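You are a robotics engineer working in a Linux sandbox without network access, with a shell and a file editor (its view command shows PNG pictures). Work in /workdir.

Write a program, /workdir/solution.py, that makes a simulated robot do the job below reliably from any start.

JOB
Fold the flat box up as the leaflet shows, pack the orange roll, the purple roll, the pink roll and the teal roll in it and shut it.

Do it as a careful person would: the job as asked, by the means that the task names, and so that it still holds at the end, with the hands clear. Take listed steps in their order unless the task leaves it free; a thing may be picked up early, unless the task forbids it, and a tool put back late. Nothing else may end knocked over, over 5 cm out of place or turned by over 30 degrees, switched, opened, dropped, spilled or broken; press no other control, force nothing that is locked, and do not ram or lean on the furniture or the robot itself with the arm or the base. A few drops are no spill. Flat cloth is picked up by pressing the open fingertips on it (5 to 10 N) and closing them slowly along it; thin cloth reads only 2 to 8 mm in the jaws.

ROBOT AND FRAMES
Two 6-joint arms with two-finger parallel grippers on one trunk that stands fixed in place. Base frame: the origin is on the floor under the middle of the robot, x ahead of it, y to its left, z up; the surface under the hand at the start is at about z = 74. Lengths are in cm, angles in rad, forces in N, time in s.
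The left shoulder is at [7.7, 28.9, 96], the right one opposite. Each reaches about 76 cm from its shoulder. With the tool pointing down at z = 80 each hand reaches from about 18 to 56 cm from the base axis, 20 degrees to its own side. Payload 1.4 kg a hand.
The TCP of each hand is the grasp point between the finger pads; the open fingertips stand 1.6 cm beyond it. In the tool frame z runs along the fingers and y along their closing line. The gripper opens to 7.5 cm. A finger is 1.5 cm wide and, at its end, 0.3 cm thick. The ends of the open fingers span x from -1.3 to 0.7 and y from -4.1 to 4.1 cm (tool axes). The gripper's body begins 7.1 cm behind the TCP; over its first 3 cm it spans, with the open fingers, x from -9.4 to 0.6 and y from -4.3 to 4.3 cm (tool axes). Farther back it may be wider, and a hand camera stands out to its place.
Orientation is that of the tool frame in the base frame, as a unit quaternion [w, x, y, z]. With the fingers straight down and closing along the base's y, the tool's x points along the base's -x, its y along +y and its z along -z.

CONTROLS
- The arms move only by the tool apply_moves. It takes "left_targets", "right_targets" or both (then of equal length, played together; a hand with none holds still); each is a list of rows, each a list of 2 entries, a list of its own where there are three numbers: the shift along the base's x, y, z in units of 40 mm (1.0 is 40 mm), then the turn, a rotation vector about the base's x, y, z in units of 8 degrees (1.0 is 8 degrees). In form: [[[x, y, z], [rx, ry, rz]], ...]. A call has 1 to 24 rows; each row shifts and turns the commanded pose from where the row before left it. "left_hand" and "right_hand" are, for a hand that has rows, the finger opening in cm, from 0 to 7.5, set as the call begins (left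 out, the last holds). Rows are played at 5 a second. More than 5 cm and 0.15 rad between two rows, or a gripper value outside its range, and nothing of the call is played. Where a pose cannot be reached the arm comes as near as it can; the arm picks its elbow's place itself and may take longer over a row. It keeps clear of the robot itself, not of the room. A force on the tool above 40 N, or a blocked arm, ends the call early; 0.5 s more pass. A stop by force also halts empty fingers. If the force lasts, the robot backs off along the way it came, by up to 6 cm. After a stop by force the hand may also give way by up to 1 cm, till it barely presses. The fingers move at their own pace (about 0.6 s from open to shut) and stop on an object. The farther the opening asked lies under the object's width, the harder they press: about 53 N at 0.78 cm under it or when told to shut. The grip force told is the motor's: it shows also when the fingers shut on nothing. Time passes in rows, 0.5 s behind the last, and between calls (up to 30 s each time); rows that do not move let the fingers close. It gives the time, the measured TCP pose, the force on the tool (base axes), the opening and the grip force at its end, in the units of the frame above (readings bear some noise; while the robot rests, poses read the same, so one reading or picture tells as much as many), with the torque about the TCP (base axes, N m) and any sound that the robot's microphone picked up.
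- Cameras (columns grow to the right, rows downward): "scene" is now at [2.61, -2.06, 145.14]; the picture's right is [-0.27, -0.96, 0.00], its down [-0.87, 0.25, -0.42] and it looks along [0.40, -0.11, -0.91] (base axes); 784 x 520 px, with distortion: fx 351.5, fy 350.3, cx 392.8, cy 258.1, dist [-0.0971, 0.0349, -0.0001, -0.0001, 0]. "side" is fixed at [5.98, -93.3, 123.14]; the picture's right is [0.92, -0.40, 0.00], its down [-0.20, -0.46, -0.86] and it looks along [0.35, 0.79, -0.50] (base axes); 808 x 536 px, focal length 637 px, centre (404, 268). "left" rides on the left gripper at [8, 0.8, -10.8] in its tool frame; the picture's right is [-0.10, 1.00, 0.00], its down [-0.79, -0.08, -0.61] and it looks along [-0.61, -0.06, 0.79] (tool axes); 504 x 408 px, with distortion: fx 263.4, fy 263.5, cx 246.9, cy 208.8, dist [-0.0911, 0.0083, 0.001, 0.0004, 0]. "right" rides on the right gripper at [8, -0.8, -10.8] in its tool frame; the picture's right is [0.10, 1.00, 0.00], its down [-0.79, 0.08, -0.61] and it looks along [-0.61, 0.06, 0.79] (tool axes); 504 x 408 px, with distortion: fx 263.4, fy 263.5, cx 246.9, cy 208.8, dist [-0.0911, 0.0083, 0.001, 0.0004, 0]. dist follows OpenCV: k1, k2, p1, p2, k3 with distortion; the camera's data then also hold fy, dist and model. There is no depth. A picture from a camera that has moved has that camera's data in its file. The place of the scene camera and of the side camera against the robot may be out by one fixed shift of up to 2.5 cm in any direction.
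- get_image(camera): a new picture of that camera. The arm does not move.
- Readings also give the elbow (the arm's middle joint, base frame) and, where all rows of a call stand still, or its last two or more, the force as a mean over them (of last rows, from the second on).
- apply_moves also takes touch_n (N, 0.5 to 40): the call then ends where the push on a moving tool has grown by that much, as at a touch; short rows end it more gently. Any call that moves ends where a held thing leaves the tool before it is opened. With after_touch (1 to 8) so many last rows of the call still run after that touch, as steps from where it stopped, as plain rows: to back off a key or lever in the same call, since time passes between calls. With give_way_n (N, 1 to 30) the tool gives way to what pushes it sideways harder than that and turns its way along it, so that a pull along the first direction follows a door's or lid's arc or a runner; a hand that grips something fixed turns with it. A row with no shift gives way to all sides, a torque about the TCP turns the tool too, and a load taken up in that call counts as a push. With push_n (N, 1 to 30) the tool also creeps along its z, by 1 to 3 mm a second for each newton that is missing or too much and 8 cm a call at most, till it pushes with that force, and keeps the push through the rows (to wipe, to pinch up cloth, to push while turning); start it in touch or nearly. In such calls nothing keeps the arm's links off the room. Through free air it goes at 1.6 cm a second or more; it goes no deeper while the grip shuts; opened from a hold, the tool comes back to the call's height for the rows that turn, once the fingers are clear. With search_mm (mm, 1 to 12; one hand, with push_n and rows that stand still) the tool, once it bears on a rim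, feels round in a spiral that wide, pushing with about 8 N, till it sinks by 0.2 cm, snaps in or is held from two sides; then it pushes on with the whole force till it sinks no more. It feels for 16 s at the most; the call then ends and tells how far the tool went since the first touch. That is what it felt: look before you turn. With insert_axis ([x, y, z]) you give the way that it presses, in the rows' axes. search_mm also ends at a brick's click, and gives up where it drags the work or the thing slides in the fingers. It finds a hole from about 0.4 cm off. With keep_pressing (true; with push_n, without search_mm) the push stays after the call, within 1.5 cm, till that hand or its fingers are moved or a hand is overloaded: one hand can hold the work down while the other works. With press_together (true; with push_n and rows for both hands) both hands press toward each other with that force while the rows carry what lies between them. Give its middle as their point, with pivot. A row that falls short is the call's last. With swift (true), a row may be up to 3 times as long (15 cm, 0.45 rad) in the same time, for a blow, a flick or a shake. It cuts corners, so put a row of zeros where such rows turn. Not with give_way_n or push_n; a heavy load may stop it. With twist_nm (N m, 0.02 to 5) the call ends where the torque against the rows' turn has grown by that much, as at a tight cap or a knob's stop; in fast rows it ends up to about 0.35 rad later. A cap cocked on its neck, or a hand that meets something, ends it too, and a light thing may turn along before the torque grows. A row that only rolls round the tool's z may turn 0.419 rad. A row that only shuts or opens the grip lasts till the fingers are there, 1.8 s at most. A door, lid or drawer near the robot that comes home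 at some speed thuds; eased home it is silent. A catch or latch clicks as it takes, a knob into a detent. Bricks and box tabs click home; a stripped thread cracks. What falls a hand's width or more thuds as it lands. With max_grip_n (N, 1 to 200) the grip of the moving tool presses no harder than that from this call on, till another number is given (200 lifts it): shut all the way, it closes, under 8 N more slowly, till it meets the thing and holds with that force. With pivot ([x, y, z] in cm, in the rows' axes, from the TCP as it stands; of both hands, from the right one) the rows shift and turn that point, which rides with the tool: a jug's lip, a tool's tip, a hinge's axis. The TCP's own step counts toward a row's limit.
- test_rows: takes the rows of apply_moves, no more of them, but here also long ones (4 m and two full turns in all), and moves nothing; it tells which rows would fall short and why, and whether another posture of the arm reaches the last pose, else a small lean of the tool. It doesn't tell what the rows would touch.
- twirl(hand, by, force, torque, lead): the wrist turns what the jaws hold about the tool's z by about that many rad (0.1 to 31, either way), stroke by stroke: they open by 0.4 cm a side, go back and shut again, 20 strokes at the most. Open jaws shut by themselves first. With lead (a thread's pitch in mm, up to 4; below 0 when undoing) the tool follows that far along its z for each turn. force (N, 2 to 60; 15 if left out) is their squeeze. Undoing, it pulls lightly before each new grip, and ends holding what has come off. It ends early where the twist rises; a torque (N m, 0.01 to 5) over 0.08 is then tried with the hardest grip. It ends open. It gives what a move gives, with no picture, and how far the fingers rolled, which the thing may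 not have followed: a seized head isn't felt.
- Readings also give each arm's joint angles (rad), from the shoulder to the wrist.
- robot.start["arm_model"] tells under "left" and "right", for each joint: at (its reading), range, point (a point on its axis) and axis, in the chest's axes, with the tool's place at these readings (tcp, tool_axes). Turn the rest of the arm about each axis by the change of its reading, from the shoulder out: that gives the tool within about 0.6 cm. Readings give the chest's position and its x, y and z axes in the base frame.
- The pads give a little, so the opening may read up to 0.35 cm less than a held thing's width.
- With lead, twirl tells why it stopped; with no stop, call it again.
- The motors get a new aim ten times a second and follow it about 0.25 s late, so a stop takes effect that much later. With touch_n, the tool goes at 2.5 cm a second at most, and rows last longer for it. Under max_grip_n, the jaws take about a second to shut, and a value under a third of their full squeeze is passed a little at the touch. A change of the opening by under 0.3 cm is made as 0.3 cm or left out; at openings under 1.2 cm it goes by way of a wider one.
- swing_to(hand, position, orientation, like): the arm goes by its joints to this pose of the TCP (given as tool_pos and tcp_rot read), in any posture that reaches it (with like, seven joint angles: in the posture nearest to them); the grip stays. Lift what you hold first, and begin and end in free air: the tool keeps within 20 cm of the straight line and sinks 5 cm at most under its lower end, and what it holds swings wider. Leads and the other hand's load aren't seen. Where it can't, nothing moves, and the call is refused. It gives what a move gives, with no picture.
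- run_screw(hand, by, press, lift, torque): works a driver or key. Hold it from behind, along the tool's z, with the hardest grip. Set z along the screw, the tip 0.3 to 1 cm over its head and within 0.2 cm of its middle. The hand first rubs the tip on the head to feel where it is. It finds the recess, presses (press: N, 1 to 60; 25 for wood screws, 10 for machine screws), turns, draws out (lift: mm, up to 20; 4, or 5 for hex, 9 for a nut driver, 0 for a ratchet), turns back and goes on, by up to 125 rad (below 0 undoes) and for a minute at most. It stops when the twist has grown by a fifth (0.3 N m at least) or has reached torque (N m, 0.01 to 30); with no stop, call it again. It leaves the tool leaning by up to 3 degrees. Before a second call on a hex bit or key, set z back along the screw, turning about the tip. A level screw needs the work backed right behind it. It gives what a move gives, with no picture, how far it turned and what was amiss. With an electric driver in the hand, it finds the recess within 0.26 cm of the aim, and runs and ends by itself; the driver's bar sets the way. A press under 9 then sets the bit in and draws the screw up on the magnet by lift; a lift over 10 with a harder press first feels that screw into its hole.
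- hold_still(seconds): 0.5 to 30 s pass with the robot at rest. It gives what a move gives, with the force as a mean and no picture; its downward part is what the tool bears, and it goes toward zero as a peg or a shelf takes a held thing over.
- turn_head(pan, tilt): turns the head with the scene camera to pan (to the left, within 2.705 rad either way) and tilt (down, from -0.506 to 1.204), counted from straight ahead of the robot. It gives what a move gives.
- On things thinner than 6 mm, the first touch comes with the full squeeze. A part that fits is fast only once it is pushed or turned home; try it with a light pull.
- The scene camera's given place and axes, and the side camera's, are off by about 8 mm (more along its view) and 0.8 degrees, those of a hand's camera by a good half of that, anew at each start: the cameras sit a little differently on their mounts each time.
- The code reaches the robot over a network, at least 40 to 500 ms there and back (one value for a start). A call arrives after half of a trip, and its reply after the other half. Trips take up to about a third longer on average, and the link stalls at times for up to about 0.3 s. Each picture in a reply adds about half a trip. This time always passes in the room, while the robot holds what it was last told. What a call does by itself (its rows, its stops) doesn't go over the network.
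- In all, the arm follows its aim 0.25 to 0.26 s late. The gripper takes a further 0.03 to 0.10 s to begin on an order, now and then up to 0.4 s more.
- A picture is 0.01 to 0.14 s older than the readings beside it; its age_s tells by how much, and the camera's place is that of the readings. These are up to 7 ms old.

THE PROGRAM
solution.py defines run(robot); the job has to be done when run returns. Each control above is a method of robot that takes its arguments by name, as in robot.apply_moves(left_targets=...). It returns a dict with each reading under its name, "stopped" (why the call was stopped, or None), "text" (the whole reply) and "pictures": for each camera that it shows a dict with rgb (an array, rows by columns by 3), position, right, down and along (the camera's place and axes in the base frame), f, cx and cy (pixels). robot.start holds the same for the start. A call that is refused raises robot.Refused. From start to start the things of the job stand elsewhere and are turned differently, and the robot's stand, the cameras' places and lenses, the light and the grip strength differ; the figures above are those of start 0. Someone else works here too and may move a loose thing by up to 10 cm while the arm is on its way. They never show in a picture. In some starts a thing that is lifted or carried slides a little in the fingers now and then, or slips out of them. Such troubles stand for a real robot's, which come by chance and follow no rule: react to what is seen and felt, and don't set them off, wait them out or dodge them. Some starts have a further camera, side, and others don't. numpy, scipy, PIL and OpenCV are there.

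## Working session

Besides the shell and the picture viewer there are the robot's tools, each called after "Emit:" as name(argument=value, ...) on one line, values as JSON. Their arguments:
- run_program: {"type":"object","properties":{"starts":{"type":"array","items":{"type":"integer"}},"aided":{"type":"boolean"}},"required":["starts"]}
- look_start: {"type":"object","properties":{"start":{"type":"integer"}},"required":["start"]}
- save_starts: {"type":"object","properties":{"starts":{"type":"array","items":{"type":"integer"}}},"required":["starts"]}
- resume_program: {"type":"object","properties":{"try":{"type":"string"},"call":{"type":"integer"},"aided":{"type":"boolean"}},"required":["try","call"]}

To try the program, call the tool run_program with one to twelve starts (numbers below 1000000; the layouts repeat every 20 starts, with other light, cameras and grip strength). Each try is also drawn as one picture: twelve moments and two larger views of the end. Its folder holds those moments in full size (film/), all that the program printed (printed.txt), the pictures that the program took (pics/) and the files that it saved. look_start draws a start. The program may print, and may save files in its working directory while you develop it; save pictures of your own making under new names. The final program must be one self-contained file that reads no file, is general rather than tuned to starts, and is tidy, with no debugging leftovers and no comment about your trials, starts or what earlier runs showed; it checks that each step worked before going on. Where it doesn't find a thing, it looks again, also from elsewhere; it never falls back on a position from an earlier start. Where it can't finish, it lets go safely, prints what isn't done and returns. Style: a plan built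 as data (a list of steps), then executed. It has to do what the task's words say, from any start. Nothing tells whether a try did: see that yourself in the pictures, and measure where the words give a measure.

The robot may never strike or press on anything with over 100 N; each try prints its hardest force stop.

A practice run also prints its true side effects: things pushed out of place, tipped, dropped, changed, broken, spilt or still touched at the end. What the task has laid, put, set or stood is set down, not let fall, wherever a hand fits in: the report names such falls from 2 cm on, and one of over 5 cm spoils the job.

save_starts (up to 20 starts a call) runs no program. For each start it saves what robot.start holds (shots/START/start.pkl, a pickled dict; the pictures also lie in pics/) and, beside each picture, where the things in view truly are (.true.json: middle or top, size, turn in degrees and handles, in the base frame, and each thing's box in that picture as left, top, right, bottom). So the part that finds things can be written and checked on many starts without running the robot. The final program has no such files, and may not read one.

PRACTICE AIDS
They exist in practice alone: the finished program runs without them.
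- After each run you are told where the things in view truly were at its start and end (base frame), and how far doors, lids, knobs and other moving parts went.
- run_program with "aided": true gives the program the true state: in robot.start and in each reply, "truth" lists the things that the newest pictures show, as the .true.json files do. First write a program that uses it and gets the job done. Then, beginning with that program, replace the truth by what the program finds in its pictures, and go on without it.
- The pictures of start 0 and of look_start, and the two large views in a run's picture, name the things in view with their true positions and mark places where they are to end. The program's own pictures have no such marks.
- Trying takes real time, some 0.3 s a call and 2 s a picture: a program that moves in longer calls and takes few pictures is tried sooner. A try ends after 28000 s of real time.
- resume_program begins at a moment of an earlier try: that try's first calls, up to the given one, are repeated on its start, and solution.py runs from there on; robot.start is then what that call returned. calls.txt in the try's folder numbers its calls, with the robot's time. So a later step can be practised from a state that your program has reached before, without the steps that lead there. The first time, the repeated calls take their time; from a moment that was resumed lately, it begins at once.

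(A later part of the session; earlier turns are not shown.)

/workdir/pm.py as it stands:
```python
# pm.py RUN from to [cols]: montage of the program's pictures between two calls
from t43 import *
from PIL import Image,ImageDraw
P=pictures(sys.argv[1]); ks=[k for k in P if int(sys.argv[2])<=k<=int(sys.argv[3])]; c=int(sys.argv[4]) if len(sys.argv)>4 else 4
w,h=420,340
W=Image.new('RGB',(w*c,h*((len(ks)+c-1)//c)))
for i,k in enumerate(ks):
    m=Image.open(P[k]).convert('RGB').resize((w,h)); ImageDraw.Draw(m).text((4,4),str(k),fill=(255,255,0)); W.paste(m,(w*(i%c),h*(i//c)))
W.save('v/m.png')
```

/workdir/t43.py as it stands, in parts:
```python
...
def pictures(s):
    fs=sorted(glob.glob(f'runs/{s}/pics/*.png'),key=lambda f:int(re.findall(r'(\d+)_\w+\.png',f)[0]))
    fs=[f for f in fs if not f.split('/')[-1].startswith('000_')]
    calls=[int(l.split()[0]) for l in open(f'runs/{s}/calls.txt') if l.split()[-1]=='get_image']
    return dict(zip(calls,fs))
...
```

```bash
cd /workdir && python3 pm.py 121_start117 40 215 4; cat src/d_fold.py src/e_roll.py
```

```text
# ---------------------------------------------------------------- placing a hand

def tool(line, roll=0, lean=0, flip=1):
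    """Fingers down and closing along the level way line. roll lifts the finger on that side,
    lean swings the fingers to the left of line, and flip = -1 puts the camera on the other side."""
    y = line * flip
    return turn(np.cross(line, UP), roll) @ turn(line, lean) @ np.c_[np.cross(UP, y), y, -UP]


def placed(point, R, tip=(0, 0, TIP)):
    """The pose that brings a point of the tool to a point in the room."""
    return point - R @ np.asarray(tip, float), R


def lifted(pose, by):
    return pose[0] + UP * by, pose[1]


def carried(pose, before, after, name):
    """Where a pose gets to that rides on a panel."""
    k = NAMES.index(name)
    Q = after.turns[k] @ before.turns[k].T
    return after.shifts[k] + (pose[0] - before.shifts[k]) @ Q.T, Q @ pose[1]


def joints_of(arm, poses):
    return arm.joints(np.array([p for p, _ in poses]), np.array([R for _, R in poses]))


def merit(robot, arm, poses, opening=WIDE, **options):
    """How well the arm takes all these poses: negative if one is out of reach or not clear."""
    q = joints_of(arm, poses)
    margin = arm.margin(q).min()
    if margin < 0 or np.abs(np.diff(q[:, 5])).max(initial=0) > 2.5:
        return margin - 9
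    return min(margin * 10 - .4, robot.clearance(arm, q, opening, **{"touching": NAMES, **options}).min())


def best_of(options, rate):
    """The highest rating, and the option that has it. Plans are rated so that 1 is good and 0 is impossible."""
    return max(((rate(option), option) for option in options), key=lambda pair: pair[0], default=(0, None))


# ---------------------------------------------------------------- folding a panel off the table

SLIDES = 62              # above this slant between a panel and a pad, its edge slides
PRESS, INWARD = 22, 3    # how the thumb bears on the card, N
OVERTURNING = vec(-5, -17)      # the same, while it pushes a steep panel over
PINCHED = 14             # from this angle on, an edge is high enough to be pinched
CREASE_YIELD = 1.25      # N cm for each cm of crease
CREASE_LENGTH = {name: 3.5 if "ear" in name else 15 if "wing" in name else 14.4 if name == "flap" else 16 for name in NAMES}
WIDTH = {"far side": 3.92, "near side": 3.92, "front wall": 3.89, "wall top": .68, "inner wall": 3.71,
         "back wall": 3.92, "lid": 16.27, "flap": 3.1, "far wing": 3.1, "near wing": 3.1}


def springs_back_to(angle):
    return np.maximum(.6 * (angle - 13), 0)


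def crease_torque(name, angle, rest):
    return CREASE_YIELD * CREASE_LENGTH[name] * np.clip((angle - rest) / (15 + rest / 1.5), -1, 1)


def heading(degrees):
    return vec(cos(degrees), sin(degrees))


def cross(a, b):
    return a[0] * b[1] - a[1] * b[0]


class Section:
    """A hand in a cut across a chain of panels. Points are (out, up) from the first crease, which lies on the table."""

    def __init__(self, robot, arm, chain, along, lean, flip):
        self.robot, self.arm, self.chain = robot, arm, chain
        self.along, self.lean, self.flip = along, lean, flip
        self.widths = np.array([WIDTH[name] for name in chain])
        self.aim()

    def aim(self):
        middle, self.axis = self.robot.box.crease(self.chain[0])
        self.axis = unit(self.axis * [1, 1, 0])
        self.middle, self.out = middle + self.axis * self.along, np.cross(UP, self.axis)
        self.rests = np.array([self.robot.box.angles[name] for name in self.chain])

    def point(self, out, up):
        return self.middle + self.out * out + UP * up

    def pose(self, point, roll, side=0, back=0):
        """The hand with its fingertips' line through point, which lies side cm outward of the jaws' middle."""
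        R = tool(self.out, roll, self.lean, self.flip)
        corner = .55 * np.sign(self.lean * self.flip)
        return placed(self.point(*(point + back * heading(roll + 90))), R, (corner, self.flip * side, TIP))

    def thumbed(self, roll, opening, thumb, back=0):
        return self.pose(thumb, roll, -opening / 2, back)

    def bear(self, roll, opening, thumb, force, twist=0, **options):
        """Roll the hand about the thumb, which exerts a force on the card."""
        goal = self.thumbed(roll, opening, thumb)
        self.robot.move(self.arm, goal, load=self.load(goal, thumb, force, twist), **options)

    def load(self, pose, point, force, twist=0):
        """A force (out, up) at a point, and a torque that folds."""
        return wrench(self.out * force[0] + UP * force[1], self.point(*point) - pose[0]) + np.r_[0, 0, 0, self.axis * twist]

    def bent(self, total):
        """The creases' angles with the last panel at this angle: they share alike until the first one yields."""
        shares = np.full(len(self.chain), min((total - self.rests.sum()) / len(self.chain), 14.0))
        return self.rests + np.r_[total - self.rests.sum() - shares[1:].sum(), shares[1:]]

    def left_by(self, total):
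        """The angles that the creases keep once the last panel has been at this angle."""
        return np.maximum(self.rests, springs_back_to(self.bent(total)))

    def corners(self, angles):
        slopes = np.cumsum(angles)
        return np.cumsum(np.c_[np.r_[0, self.widths * cos(slopes)], np.r_[0, self.widths * sin(slopes)]], 0)

    def edge(self, angles):
        """The outer rim of the last panel's edge."""
        return self.corners(angles)[-1] + HALF * heading(sum(angles) - 90)

    def total_at(self, height):
        """The last panel's angle when its edge is at this height."""
        totals = np.arange(0, 91, 5.)
        return np.interp(height, [self.edge(self.bent(total))[1] for total in totals], totals)

    def grip(self, total, inset, depth, steepest=90):
        """The roll, the opening and the thumb's place that hold the panel at an angle; None if there are none.

        The thumb stands inset from the crease. The edge sticks depth up the other pad until the panel slants
        enough to let it slide.
        """
        roll, way, deep = 0, heading(total), np.interp(total, (115, 140), (.38, .28)) * self.widths.sum()

        def roll_for(depth):
            roll = np.degrees(np.arctan2(*edge[::-1]) - np.arcsin(min(1, depth / np.linalg.norm(edge))))
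            return roll if total - roll < 90 else np.degrees(np.arctan2(*(edge - depth * way)[::-1]))

        for _ in range(2):
            thumb = vec(-inset, HALF + .28 * sin(np.clip(roll, 0, steepest)))
            edge = self.edge(self.bent(total)) - thumb
            roll = roll_for(np.interp(total - roll_for(depth), (SLIDES, SLIDES + 25), (depth, deep)))
        locked, roll = roll > steepest > total - SLIDES, min(roll, steepest)
        opening = edge @ heading(roll) if total - roll < 90 else cross(edge, way) / sin(total - roll)
        return None if locked or opening < 1.3 or edge @ heading(roll) < .45 else (roll, opening, thumb)

    def pinch(self, angles, roll, depth, back=0):
        """With the edge depth up the outer pad and the inner fingertip on the panel: the pose and the opening."""
        slant = min(sum(angles) - roll, 90)
        opening = (depth * cos(slant) + 2 * HALF) / sin(slant)
        return self.pose(self.edge(angles), roll, opening / 2, back - depth), opening

    def bending(self, pose, angles, press):
        """The load that bends the creases while it keeps the first one on the table."""
        return self.load(pose, (0, 0), (0, -press), crease_torque(self.chain[0], angles[0], self.rests[0]))

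    def room(self, poses, opening, press=5, also=()):
        """For each pose how well the arm takes it; negative if it does not."""
        q = joints_of(self.arm, poses)
        touching = [PANELS[self.chain[0]][0]] + family(self.chain[0]) + list(also)
        room = np.minimum(self.arm.margin(q) * 10 - .5, 3 * (self.middle[0] - self.robot.brink))
        reached = room > 0
        if reached.any():
            room[reached] = np.minimum(room[reached], self.robot.clearance(self.arm, q[reached], opening, None, touching, False, press) - .3)
        return room


def sections(robot, chain, leans=range(-30, 31, 10)):
    return [Section(robot, arm, chain, along, lean, flip)
            for arm in robot.arms.values() for along in (0, -1.5, 1.5, -3, 3) for lean in leans for flip in (1, -1)]


def first_grip(cut):
    """How far behind the crease the thumb can stand, and how far up the other pad the edge then lies."""
    width, rest = cut.widths.sum(), cut.rests.sum()
    share, opening = (.38, WIDE - .5) if rest < 50 else (.6, 6.6)
    depth = np.clip(cut.edge(cut.rests)[1], 0, share * width)
    return next(d for d in np.arange(width + 1.5, 0, -.05) if cut.grip(rest, d, depth)[1] < opening), depth


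def over_thumb(cut, roll, opening, thumb, height):
    """The hand above its place; at a raised panel it keeps further out, so that the outer finger clears the edge."""
    return lifted(cut.thumbed(roll, opening, thumb + vec(min(cut.edge(cut.rests)[1] / 2, 1, -thumb[0] / 3), 0)), height)


def plan_thumb(robot, chain):
    """The hand and its place that fold a chain best. A panel that lies nearly flat only rises with an upright hand."""
    flat = sum(robot.box.angles[name] for name in chain) < 9
    cuts = sections(robot, chain, (0,) if flat else (0, -10, 10, -20, 20))
    inset, depth = first_grip(cuts[0])
    first, opening, thumb = cuts[0].grip(cuts[0].rests.sum(), inset, depth)
    rolls = np.r_[first, np.arange(38, first, -5.)[::-1]]

    def rate(cut):
        poses = [over_thumb(cut, first, opening, thumb, 7)] + [cut.thumbed(roll, opening, thumb) for roll in rolls]
        rooms = np.minimum.accumulate(cut.room(poses, WIDE, PRESS))[1:]
        cut.steepest, room = rolls[rooms > 0].max(initial=0), rooms[rolls >= 20][0]
        if room <= 0:
            return 0
        if cut.rests.sum() < 40:
            strain = max(cut.arm.lead(cut.arm.joints(*poses[1]), wrench(-PRESS * UP)) - 8.3, 0)
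        else:
            rolled = cut.thumbed(min(27, cut.steepest), opening, thumb)
            strain = max(cut.arm.lead(cut.arm.joints(*rolled), cut.load(rolled, thumb, OVERTURNING)) - 10, 0) / 2
        return max(.05, min(room, 1.5) / 4 + cut.steepest / 45 - abs(cut.lean) / 150 - abs(cut.along) / 70 - strain / 3)

    return best_of(cuts, rate)


def plant_thumb(robot, chain, press=PRESS, inset=np.inf):
    """Press one finger on the card, at most inset behind a crease, with the other on the table at the panel's edge."""
    cut = planned(robot, plan_thumb, chain)
    arm, (farthest, depth) = cut.arm, first_grip(cut)
    inset = min(inset, farthest)
    roll, opening, thumb = cut.grip(cut.rests.sum(), inset, depth)
    roll, wide = roll - 1, min(opening + (1.3 if cut.rests.sum() < 2 else .6), WIDE)
    note("thumb", chain, arm.name, cut.along, cut.lean, cut.flip, cut.steepest, f"rest {cut.rests.sum():.0f} inset {inset:.1f} depth {depth:.1f}")
    robot.make_way(arm, [over_thumb(cut, roll, wide, thumb, 7), cut.thumbed(cut.steepest, opening, thumb)])
    robot.travel(arm, over_thumb(cut, roll, wide, thumb, 7), WIDE)
    robot.look(arm.name)
    cut.aim()
    if depth > 1:
        robot.move(arm, over_thumb(cut, roll, wide, thumb, 4.5), step=1, wait=1)
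        robot.settle(arm, .35, 2)
    robot.move(arm, over_thumb(cut, roll, wide, thumb, 1.4), lifted(cut.thumbed(roll, wide, thumb), 1.2), step=1, grip=wide, wait=1)
    robot.settle(arm, .25)
    cut.middle += UP * robot.land(arm, cut.thumbed(roll, wide, thumb))
    cut.bear(roll, opening, thumb, (0, -2), grip=opening - .2, squeeze=20, wait=3)
    for share in (.5, 1):
        cut.bear(roll, opening, thumb, share * vec(-INWARD, -press), wait=3)
    return cut, inset, depth


def lift_thumb(robot, cut, inset, roll, reached, opening):
    for press in (.5 * PRESS, 1):
        cut.bear(np.clip(roll, 8, 25), opening, vec(-inset, 2 * HALF), (0, -press), swing=7, grip=opening, squeeze=20, wait=2)
    robot.rise(cut.arm)
    robot.box = robot.box.folded(dict(zip(cut.chain, cut.left_by(reached))))


def fold(robot, chain, squeeze, inset):
    """With the thumb planted, the other finger carries a panel's edge up by friction, until one of them slips."""
    press, squash = max(PRESS, squeeze + 3), .012 * squeeze
    cut, inset, depth = plant_thumb(robot, chain, press, inset)
    arm, reached = cut.arm, cut.rests.sum()
    roll, opening, thumb = cut.grip(reached, inset, depth)
    robot.move(arm, load=arm.load, grip=opening - 2.5, squeeze=squeeze, wait=4)
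    T0(cut, roll, squeeze)
    inset += np.clip(arm.opening + squash - opening, -.8, .3)
    for total in np.arange(reached + 7, 85, 7):
        grip = cut.grip(total, max(inset, .1), depth, cut.steepest)
        if not grip or cut.left_by(reached).sum() > PINCHED + 5:
            break
        roll, opening, thumb = grip
        try:
            cut.bear(roll, opening, thumb, (-INWARD, -press if roll < 10 else -PRESS), 25, swing=4.5)
        except Stopped:
            break
        slipped = max(opening - squash - arm.opening, 0) / cos(roll)
        T1(cut, roll, total, slipped)
        if arm.squeeze < 1.2 or slipped > 1:
            break
        reached = max(reached, min(total, cut.total_at(2 * HALF + arm.opening * sin(roll))))
        inset -= slipped
        cut.middle -= cut.out * slipped
    if cut.rests.sum() >= 2:       # a raised edge always gains a little
        reached = max(reached, next(total for total in range(90) if cut.left_by(total).sum() > cut.rests.sum() + 1.4))
    lift_thumb(robot, cut, inset, roll, reached, arm.opening + .6)
    T2(cut, reached)


def flatten(robot, chain, most):
    """Push a steep panel over to the angle most: with the thumb planted, the other fingertip pushes its face."""
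    cut, inset, depth = plant_thumb(robot, chain, -OVERTURNING[1])
    arm, reached, roll = cut.arm, cut.rests.sum(), 0
    for total in np.linspace(reached, most, 9)[1:]:
        grip = cut.grip(total, inset, depth, cut.steepest)
        if not grip:
            break
        roll, opening, thumb = grip
        try:
            force = np.interp(total, (115, 140), (-2, OVERTURNING[0])), OVERTURNING[1]
            twist = np.interp(total, (125, 150), (10, -15))
            cut.bear(roll, opening, thumb, force, twist, swing=4.5, grip=opening - .25, squeeze=20, wait=1)
        except Stopped:
            break
        trace(f"total {total:.0f} roll {roll:.0f} opening {opening:.2f} wider {arm.opening + .25 - opening:.2f} inset {inset:.2f}")
        reached = total
    lift_thumb(robot, cut, inset, roll, reached, WIDE)
    return arm


def take_edge(robot, cut, roll, depth, closed, press):
    """Straddle a raised edge and shut the jaws on it, while the panel rises to the angles closed."""
    arm = cut.arm
    robot.travel(arm, cut.pinch(cut.rests, roll, depth, depth + 5)[0], 6)
    robot.look(arm.name)
    cut.aim()
    pose, opening = cut.pinch(cut.rests, roll, depth)
    robot.move(arm, cut.pinch(cut.rests, roll, depth, depth + 1)[0], step=1, grip=opening + 1.2, wait=1)
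    robot.settle(arm, .25)
    if cut.edge(cut.rests)[1] - depth * cos(roll) < .4:
        cut.middle += UP * robot.land(arm, pose)
    else:
        robot.move(arm, pose, step=.4, wait=2)
    for share in (1 / 3, 2 / 3, 1):
        cut.middle += UP * .1
        angles = cut.rests + (closed - cut.rests) * share
        pose, opening = cut.pinch(angles, roll, depth)
        robot.move(arm, pose, load=cut.bending(pose, angles, press), grip=opening * (opening > 1.2), squeeze=200, step=.6, wait=2)
    if not arm.pinches():
        if cut.rests.sum() < 40:
            robot.box = robot.box.folded(dict.fromkeys(cut.chain, 2 / len(cut.chain)))
        raise Failed(f"the fingers missed the {cut.chain[-1]}")


def steer(robot, cut, start, end, depth, press, wait=0):
    """Bend a pinched panel's chain from one set of angles toward another, as far as the arm reaches. Returns the angles reached."""
    def pose(angles):
        return cut.pinch(angles, sum(angles) - 90, depth)[0]

    count = max(1, int(np.ceil(max(np.abs(np.cumsum(end - start)).max() / 20, np.linalg.norm(cut.edge(end) - cut.edge(start)) / 5))))
    stages = [angles for angles in np.linspace(start, end, 4 * count + 1)[1:] if cut.arm.margin(cut.arm.joints(*pose(angles)), 0) > 0]
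    for i in range(0, len(stages), 4):
        start = stages[i:i + 4][-1]
        robot.move(cut.arm, *map(pose, stages[i:i + 4]), swing=9, step=3, load=cut.bending(pose(start), start, press),
                   wait=wait * (i + 4 >= len(stages)))
        cut.rests = np.maximum(cut.rests, springs_back_to(start))
    return start


def pinch_depth(cut, roll):
    """How far up the outer pad a raised edge can be taken."""
    return min(2.2, (cut.edge(cut.rests)[1] + HALF) / cos(roll), (cut.widths[-1] - .6) * sin(cut.rests.sum() - roll))


def plan_curl(robot, chain):
    rolls = np.arange(-25, 76, 5.)

    def rate(cut):
        turning = cut.room([cut.pinch(cut.bent(90 + roll), roll, 2)[0] for roll in rolls], 1)
        entering = cut.room([cut.pinch(cut.rests, roll, pinch_depth(cut, roll), back)[0] for roll in rolls[:6] for back in (0, 6)], 6)
        starts = np.flatnonzero(np.minimum(turning[:6], entering.reshape(-1, 2).min(1)) > 0)
        if not len(starts):
            return 0
        first = starts[np.abs(rolls[starts] - np.clip(cut.rests.sum() - 40, -25, 0)).argmin()]
        cut.rolls = rolls[first], rolls[first + np.argmax(np.r_[turning[first:], -1] < 0) - 1]
        return (cut.rolls[1] - .4 * max(cut.rolls[0] - cut.rests.sum() + 40, 0) - abs(cut.lean) / 6 - abs(cut.along) / 3) / 35

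    return best_of(sections(robot, chain), rate)


def curl(robot, chain):
    """Pinch a raised panel and turn it over, so that it springs back to a steep angle."""
    cut = planned(robot, plan_curl, chain)
    arm, (first, last), press = cut.arm, cut.rolls, 5
    depth = pinch_depth(cut, first)
    note("curl", chain, arm.name, cut.along, cut.lean, cut.flip, first, last, round(depth, 1))
    closed, over = cut.bent(90 + first), cut.bent(90 + last)
    robot.make_way(arm, [cut.pinch(cut.bent(90 + roll), roll, depth, back)[0] for roll in (first, last / 2, last) for back in (0, 7)])
    take_edge(robot, cut, first, depth, closed, press)
    over = steer(robot, cut, closed, over, depth, press, wait=2)
    eased = steer(robot, cut, over, cut.bent(max(cut.rests.sum(), 90 + first)), depth, 1, wait=1)
    robot.move(arm, grip=3, wait=3)
    robot.move(arm, cut.pinch(eased, sum(eased) - 90, depth, depth + 4)[0], step=1.2, grip=4)
    robot.box = robot.box.folded(dict(zip(chain, cut.rests)))
    return arm
```

View /workdir/v/m.png

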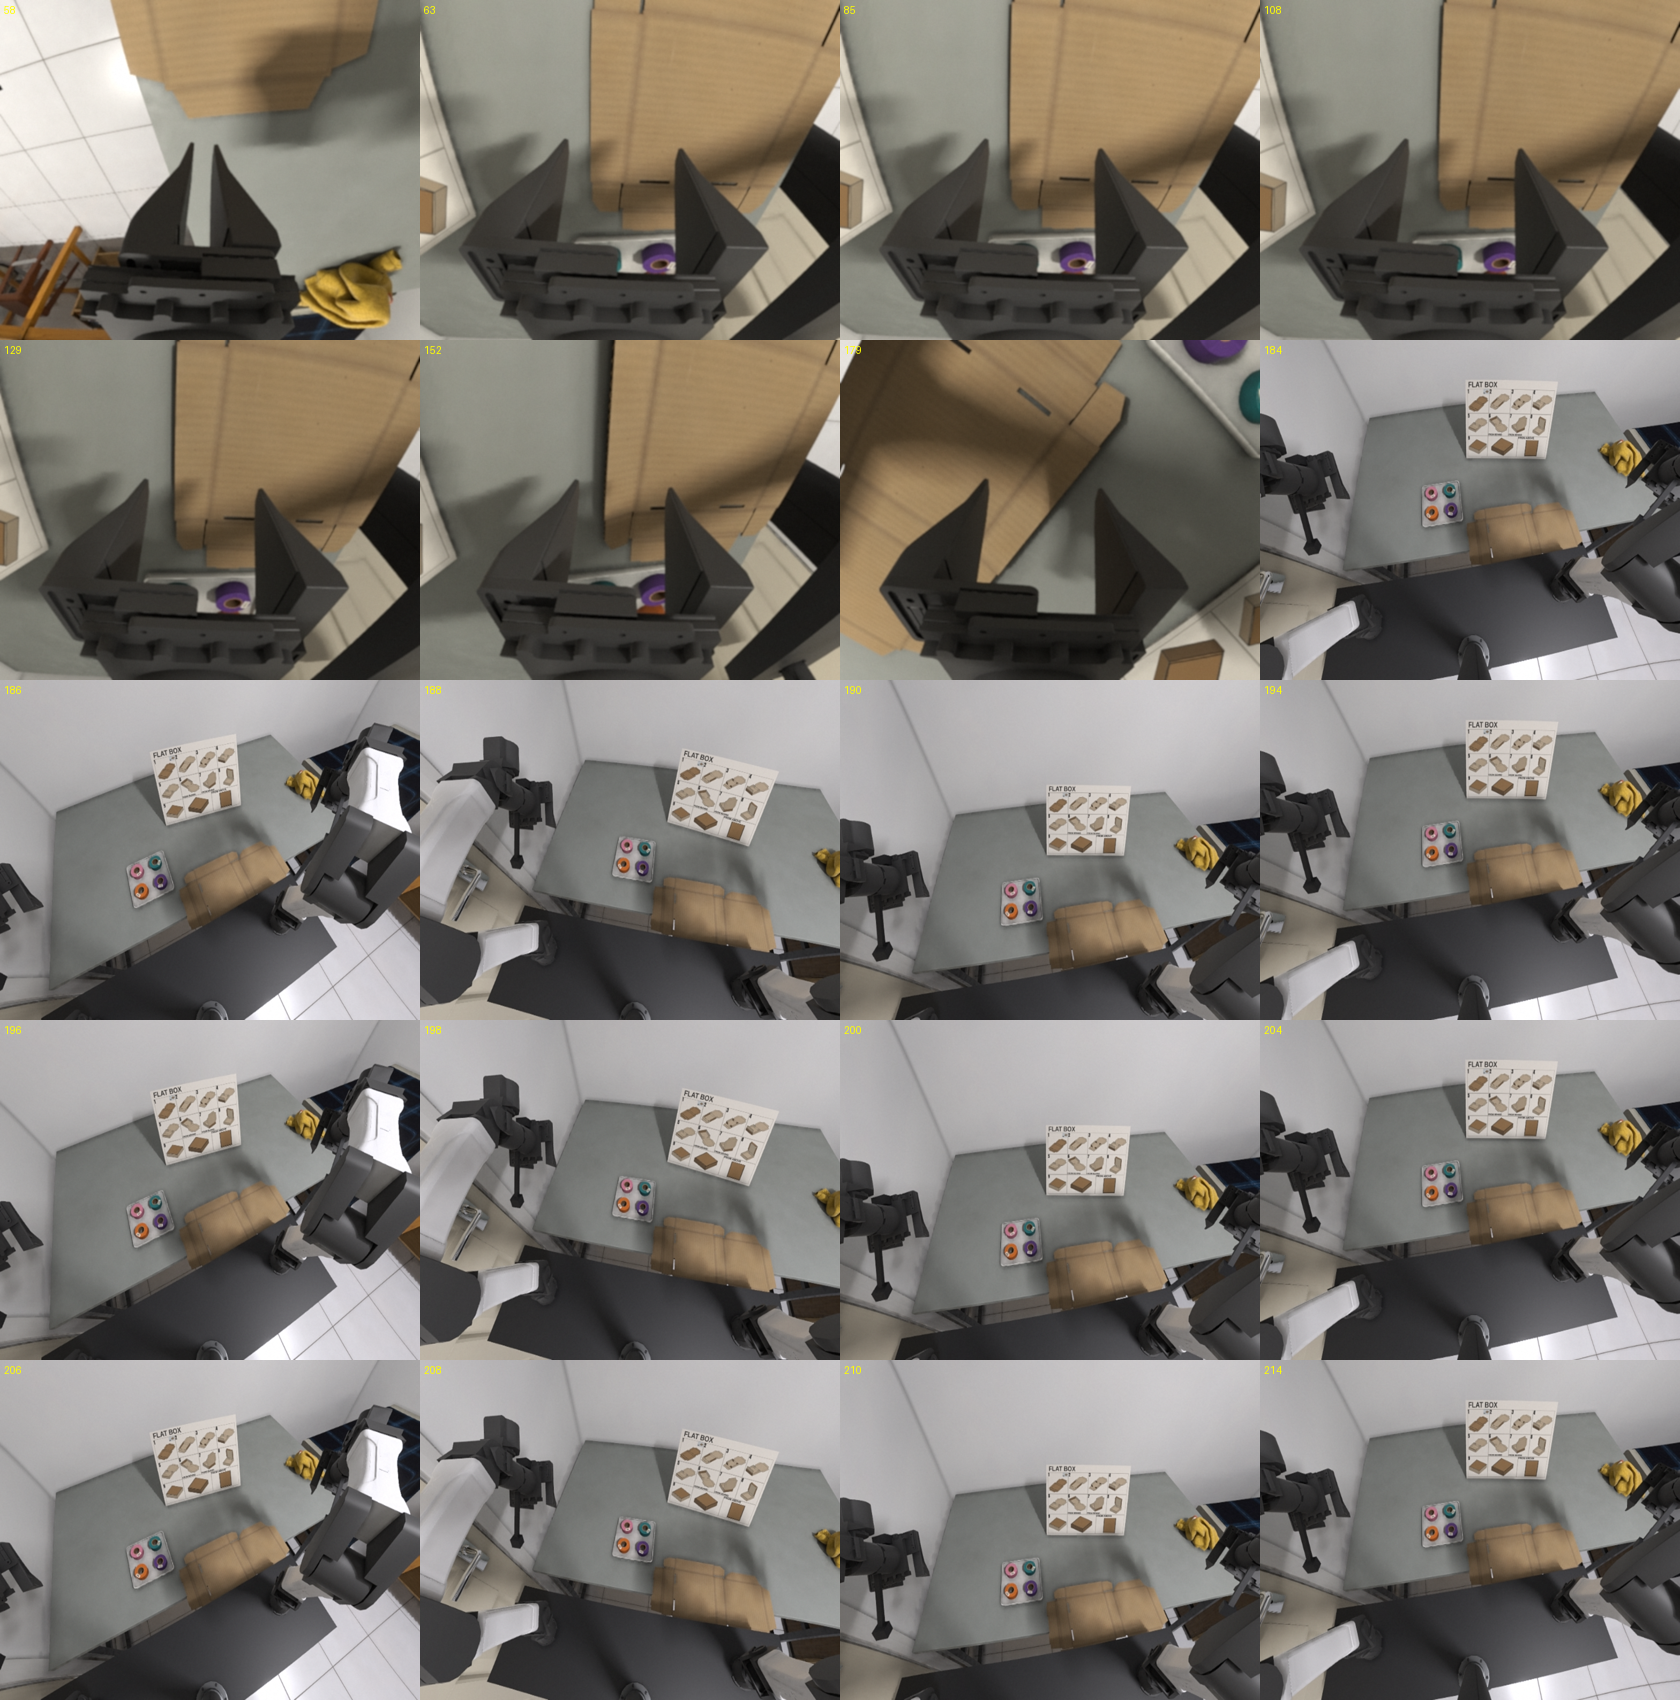

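```bash
cd /workdir && cat src/b_vision.py
```

```text
# ---------------------------------------------------------------- pictures

COARSE = 3
TINTS = {"orange": (23, 9, .56), "purple": (268, 20, .28), "pink": (340, 16, .22), "teal": (184, 18, .3),
         "card": (31, 14, .24)}     # hue, its leeway and the least saturation


def colours(view):
    """Hue, saturation and brightness, with the colour cast taken out."""
    rgb = cv2.GaussianBlur(view.rgb.astype(np.float32), (0, 0), .7) / 255
    hsv = cv2.cvtColor(rgb, cv2.COLOR_RGB2HSV)
    grey = np.r_[rgb[(hsv[..., 1] < .25) & (hsv[..., 2] > .25)], np.ones((1, 3), np.float32)]
    return cv2.cvtColor(rgb / np.median(grey / grey.mean(1, keepdims=True), 0), cv2.COLOR_RGB2HSV)


def tinted(hsv, name):
    hue, leeway, least = TINTS[name]
    return (np.abs((hsv[..., 0] - hue + 180) % 360 - 180) < leeway) & (hsv[..., 1] > least) & (hsv[..., 2] > .1)


def sample(image, pixels):
    """The image's values at pixels, which have two leading axes."""
    pixels = np.asarray(pixels, np.float32)
    return cv2.remap(image, pixels[..., 0], pixels[..., 1], cv2.INTER_LINEAR, borderMode=cv2.BORDER_REPLICATE)


class View:
    """A picture with its camera. Balls stand for the arms in it."""

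    def __init__(self, picture):
        self.rgb = np.asarray(picture["rgb"])
        self.eye = np.array(picture["position"], float)
        self.R = Rotation.from_matrix(np.array([picture[k] for k in ("right", "down", "along")]).T).as_matrix()
        self.focal = vec(picture["f"], picture.get("fy", picture["f"]))
        self.centre = vec(picture["cx"], picture["cy"])
        self.lens = np.array(picture.get("dist", [0] * 5), float)
        self.size = np.array(self.rgb.shape[1::-1])
        self.balls = np.zeros((0, 3)), np.zeros(0)
        smooth = cv2.GaussianBlur(self.rgb.astype(np.float32), (0, 0), .7)
        self.brown, self.light = smooth[..., 0] - smooth[..., 2], smooth.mean(-1)

    def shifted(self, change):
        view = copy.copy(self)
        view.eye, view.R = self.eye + change[:3], cv2.Rodrigues(np.array(change[3:6]))[0] @ self.R
        return view

    def project(self, points):
        q = (points - self.eye) @ self.R
        u = q[..., :2] / np.maximum(q[..., 2:], 1e-3)
        u = u * np.minimum(1, 1.7 / (np.linalg.norm(u, axis=-1, keepdims=True) + 1e-9))
        r = (u * u).sum(-1, keepdims=True)
        k1, k2, p1, p2, k3 = self.lens
        tilt = vec(p2, p1)
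        return (u * (1 + r * (k1 + r * (k2 + r * k3)) + 2 * (u @ tilt)[..., None]) + r * tilt) * self.focal + self.centre

    def rays(self, pixels):
        K = np.array([[self.focal[0], 0, self.centre[0]], [0, self.focal[1], self.centre[1]], [0, 0, 1]])
        u = cv2.undistortPointsIter(np.array(pixels, float).reshape(-1, 1, 2), K, self.lens, None, None, (3, 30, 1e-7))
        return unit(np.c_[u[:, 0], np.ones(len(u))]) @ self.R.T

    def on_plane(self, pixels, z):
        rays = self.rays(pixels)
        return self.eye + rays * ((z - self.eye[2]) / rays[:, 2:])

    def cover(self, centres, radii):
        self.balls = (centres - self.eye) @ self.R, radii

    def sees(self, points, border=5):
        """Whether points are in the picture and not behind an arm."""
        pixels, (centres, radii) = self.project(points), self.balls
        along = unit(points - self.eye) @ self.R @ centres.T
        hidden = ((centres ** 2).sum(1) - along ** 2 < radii ** 2) & (along > 0)
        hidden &= along - radii < np.linalg.norm(points - self.eye, axis=1)[:, None]
        return (pixels > border).all(1) & (pixels < self.size - border - 1).all(1) & ~hidden.any(1)

    def sort_pixels(self):
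        """Coarse maps of where there is card (1) or plainly none (-1), and of where there are rolls."""
        hsv = colours(self)[::COARSE, ::COARSE]
        grid = np.stack(np.meshgrid(*(np.arange(0, count, COARSE) for count in self.size)), -1)
        shown = self.sees(self.eye + 200 * self.rays(grid)).reshape(grid.shape[:2]) & (hsv[..., 2] > .1)
        self.cell = 2 * (COARSE * (self.eye[2] - TABLE) / self.focal[0]) ** 2
        self.rolls = tinted(hsv, "purple") | tinted(hsv, "pink") | tinted(hsv, "teal")
        self.card = (2 * (tinted(hsv, "card") | tinted(hsv, "orange")) - 1) * (shown & ~self.rolls)


# The outline of a finger as its camera sees it: x, distance beyond the pad, z (tool axes).
FINGER_BACK = np.array([(.55, .07, 1.56), (.55, .28, 1.56), (.55, .75, -1.1), (.55, 2.34, -4.9)])
FINGER_PAD = np.array([(.3, .07, 1.8), (-.7, .07, 1.73), (-1.4, .07, 1.07), (-4.2, .07, -3.07)])


def mount_shift(view, pose, opening):
    """How far a hand camera sits off its told place (tool axes), found from the fingers' outline."""
    points, tangents = [], []
    for side in (-1, 1):
        for line, way in ((FINGER_BACK, 1), (FINGER_PAD, -1)):
            line = (line + [0, opening / 2, 0]) * [1, side, 1]
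            for a, b in zip(line, line[1:]):
                count = int(np.clip(np.linalg.norm(b - a) * 6, 2, 14))
                points += [a + (b - a) * (i + .5) / count for i in range(count)]
                tangents += [unit(b - a) * way * side] * count
    p, R = pose
    points, tangents = np.array(points) @ R.T + p, np.array(tangents) @ R.T
    normals = unit(view.project(points + .05 * tangents) - view.project(points))[:, ::-1] * [1, -1]
    light = np.log(view.light + 40)
    best = np.zeros(3)
    for step, count, width in ((.17, 10, 3), (.05, 4, 1.5), (.02, 3, 1.2)):
        shifts = best + np.stack(np.meshgrid(*[np.arange(-count, count + 1) * step] * 3), -1).reshape(-1, 3)
        pixels = view.project(points - (shifts @ R.T)[:, None])
        rise = sample(light, pixels + normals * width) - sample(light, pixels - normals * width)
        best = shifts[np.clip(rise, -.2, .4).mean(1).argmax()]
    steps = np.arange(-3, 3.1, .25)
    for _ in range(2):
        pixels = view.project(points - R @ best)
        rise = np.maximum(np.diff(sample(view.light, pixels[:, None] + normals[:, None] * steps[:, None])), 1e-3) ** 2
        offsets = (rise * (steps[1:] - .125)).sum(1) / rise.sum(1)
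        J = ((view.project(points - R @ best - .01 * R.T[:, None]) - pixels) * normals).sum(-1).T / .01
        weight = 1 / (1 + (offsets / .7) ** 2)
        best = best + np.linalg.solve((J.T * weight) @ J, (J.T * weight) @ offsets)
    return best


def card_edges(view, box, names=NAMES):
    """Points where the card's brown should end in the picture, the pixel ways out of it, and their panels."""
    pick = np.isin(EDGE_OWNERS, [NAMES.index(n) for n in names])
    owners = EDGE_OWNERS[pick]
    points = np.einsum("nij,nj->ni", box.turns[owners], EDGE_POINTS[pick]) + box.shifts[owners]
    tangents = np.einsum("nij,nj->ni", box.turns[owners], EDGE_TANGENTS[pick])
    seen = view.sees(points)
    points, tangents, owners = points[seen], tangents[seen], owners[seen]
    depth = np.linalg.norm(points - view.eye, axis=1)
    across = unit(np.cross(tangents, points - view.eye)) * (depth / view.focal[0])[:, None]
    kinds, depths = box.cast(view.eye, unit(np.concatenate([points + k * across for k in (-1.6, -.3, .3, 1.6)]) - view.eye))
    face, depths = (kinds == 2).reshape(4, -1), depths.reshape(4, -1)
    good = (face[0] == face[1]) & (face[2] == face[3]) & (face[1] != face[2]) & (depths[1:3].min(0) > depth - .5)
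    across *= np.where(face[0], 1, -1)[:, None]
    along = unit(view.project(points + .05 * tangents) - view.project(points))
    normals = along[:, ::-1] * [1, -1]
    normals *= np.sign(((view.project(points + across) - view.project(points)) * normals).sum(1))[:, None]
    return points[good], normals[good], owners[good]


def edge_rates(view, box, points, normals, owners, creases):
    """How many pixels edge points move outward with the camera's shift and turn, and with a degree of each crease."""
    motions = [-axis + 0 * points for axis in np.eye(3)] + [-np.cross(axis, points - view.eye) for axis in np.eye(3)]
    for name in creases:
        middle, axis = box.crease(name)
        moved = np.isin(owners, [NAMES.index(n) for n in family(name)])
        motions.append(np.cross(axis, points - middle) * moved[:, None] * np.radians(1))
    return ((view.project(points + 1e-4 * np.array(motions)) - view.project(points)) * normals).sum(-1).T / 1e-4


def brown_drop(view, pixels, normals, width=1.5):
    """How sharply the brown ends at pixels; about 0.3 at a clear edge."""
    inside, outside = pixels - normals * width, pixels + normals * width
    return (sample(view.brown, inside) - sample(view.brown, outside)) / (sample(view.light, inside) + 15)


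def edge_offsets(view, points, normals, reach):
    """How many pixels from each point the brown really ends, and whether it does."""
    steps = np.arange(-reach, reach + .1, .5)
    pixels = view.project(points)[:, None] + normals[:, None] * steps[:, None]
    drop = brown_drop(view, pixels, normals[:, None])
    best = (np.minimum(drop, .25) + .2 * drop - .08 * (steps / reach) ** 2).argmax(1)
    weight = np.exp(-.5 * ((steps - steps[best, None]) / 1.2) ** 2) * np.maximum(drop, 1e-3) ** 3
    return (weight * steps).sum(1) / weight.sum(1), drop[np.arange(len(best)), best] > .07


def edge_score(view, box, names, slack=1.5):
    """Evidence for these panels' being as the box has them: edges found count for it, missing ones against."""
    points, normals, _ = card_edges(view, box, names)
    if not len(points):
        return 0.0
    pixels = view.project(points)[:, None] + normals[:, None] * vec(-slack, 0, slack)[:, None]
    drop = (brown_drop(view, pixels, normals[:, None]) * [.8, 1, .8]).max(1)
    return float((np.clip(drop, 0, .2) / .2 - .3).sum())


def area_score(view, box):
    """Evidence for the box's outline: card inside it counts for it; anything else, and rolls where the lid is, against."""
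    mask = np.zeros(view.card.shape, np.uint8)
    for name in sorted(NAMES, key="lid".__eq__):
        cv2.fillPoly(mask, [np.int32(view.project(box.on(name, OUTLINES[name])) * 16 / COARSE)], 1 + (name == "lid"), shift=4)
    return view.cell * (view.card[mask > 0].sum() - 3 * view.rolls[mask > 1].sum())


class Fit:
    """A camera's pose against the box, and some creases, fitted to the card's edges.

    prior is the covariance of the camera's shift and turn; creases gives each free crease's spread.
    """

    def __init__(self, view, box, prior, creases, reaches, start=np.zeros(6), names=NAMES):
        view = view.shifted(start)
        known = np.diag(np.r_[np.zeros(6), [1 / spread ** 2 for spread in creases.values()]])
        known[:6, :6] = np.linalg.inv(prior)
        total, information, self.agree, self.count = np.r_[start, np.zeros(len(creases))], known, 0, 0
        for reach in reaches:
            points, normals, owners = card_edges(view, box, names)
            if len(points) < 8:
                break
            offsets, found = edge_offsets(view, points, normals, reach)
            J = edge_rates(view, box, points, normals, owners, creases)
            change = np.zeros(len(total))
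            for scale in np.geomspace(reach, max(.7, reach / 6), 6):
                weight = found / (1 + ((offsets - J @ change) / scale) ** 2) ** 2 / (2.5 * scale) ** 2
                information = (J.T * weight) @ J + known
                change = np.linalg.solve(information, (J.T * weight) @ offsets - known @ total)
            total += change
            view = view.shifted(change)
            box = box.folded({n: box.angles[n] + d for n, d in zip(creases, change[6:])})
            self.agree, self.count = int((found & (np.abs(offsets - J @ change) < 1.5)).sum()), len(points)
        self.view, self.box, self.change, self.spread = view, box, total[:6], np.linalg.inv(information)[:6, :6]
        self.score = edge_score(view, box, NAMES, 1) + area_score(view, box) - self.change @ known[:6, :6] @ self.change

    @property
    def good(self):
        return self.agree >= max(30, .5 * self.count)


def best_fit(view, box, prior, loose, ranges):
    """The best of several fits. loose gives the spread of creases that are about known, ranges the span of the rest."""
    pixels = view.focal[0] * np.sqrt(np.trace(prior[:3, :3]) / np.sum((view.eye - box.origin) ** 2) + np.trace(prior[3:, 3:]))
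    reaches = [r for r in (40, 30, 20, 14, 9) if r < 2 * pixels] + [6, 4, 3]
    unsure = {n for name in ranges for n in family(name)}
    starts = [np.zeros(6)]
    if pixels > 12:
        draws = np.random.default_rng(0).multivariate_normal(np.zeros(6), prior, 100)
        starts += sorted(draws, key=lambda draw: -area_score(view.shifted(draw), box))[:4 if pixels < 35 else 8]
    sure = [n for n in NAMES if n not in unsure]
    fits = [Fit(view, box, prior, loose, reaches, start, names) for start in starts for names in ([sure, NAMES] if ranges else [sure])]
    best = max(fits, key=lambda fit: fit.score)
    free = {**loose, **{name: 8.0 for name in ranges}}
    for name in list(ranges) * min(2, len(ranges)):
        seed, shapes = best, [best.box.folded({name: angle}) for angle in np.arange(ranges[name][0], ranges[name][1] + 1, 2.0)]
        scores = np.array([edge_score(seed.view, shape, family(name)) + area_score(seed.view, shape) for shape in shapes])
        peaks = [i for i in np.argsort(-scores) if scores[i] >= scores[max(0, i - 3):i + 4].max()]
        fits = [Fit(view, shapes[i], prior, free, (6, 4, 3), seed.change) for i in peaks[:4]]
        best = max(fits, key=lambda fit: fit.score)
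    return best
```

```bash
cd /workdir && grep -c get_image runs/121_start118/calls.txt; python3 - <<'E'
from t43 import *
for s in ('121_start118','121_start108'):
    P=pictures(s); print(s,' '.join(f"{k}{v.split('_')[-1][0]}" for k,v in P.items() if k>1000))
E
python3 pm.py 121_start118 1225 1292 4
```

```text
94
121_start118 1001r 1022r 1024r 1053r 1055r 1078r 1081r 1102r 1138r 1160r 1163l 1170l 1178l 1180l 1188l 1200s 1203l 1210l 1223s 1226l 1234l 1247s 1250l 1258l 1271s 1274l 1282l 1295s 1298l 1305l 1317s 1320l 1330l
121_start108 1021r 1042r 1065r 1089r 1092r 1117r 1119r 1144r 1149r 1171r 1175r 1193r 1212r 1237r 1258r 1260r 1285r 1287r 1314r 1316r 1336r 1371r 1394r 1399r 1405r 1413r 1415r 1421r 1428r 1430r 1437r 1444r 1447r 1454r 1461r 1467r 1490l 1516l 1541l 1567l 1575s 1589l 1615l 1641l 1667l 1674s 1689l 1715l 1740l 1766l 1773s 1776r 1788r 1790r 1803r 1805r 1818r 1834l 1859l 1883l 1908l 1916s 1919r 1933r 1935r 1949r 1951r 1967r 1969r 1983r 1985r 1999r 2001r 2015r 2020s 2023r 2037r 2039r 2053r 2055r 2069r 2072r 2086r 2088r 2102r 2104r 2118r 2123s 2126r 2141r
```

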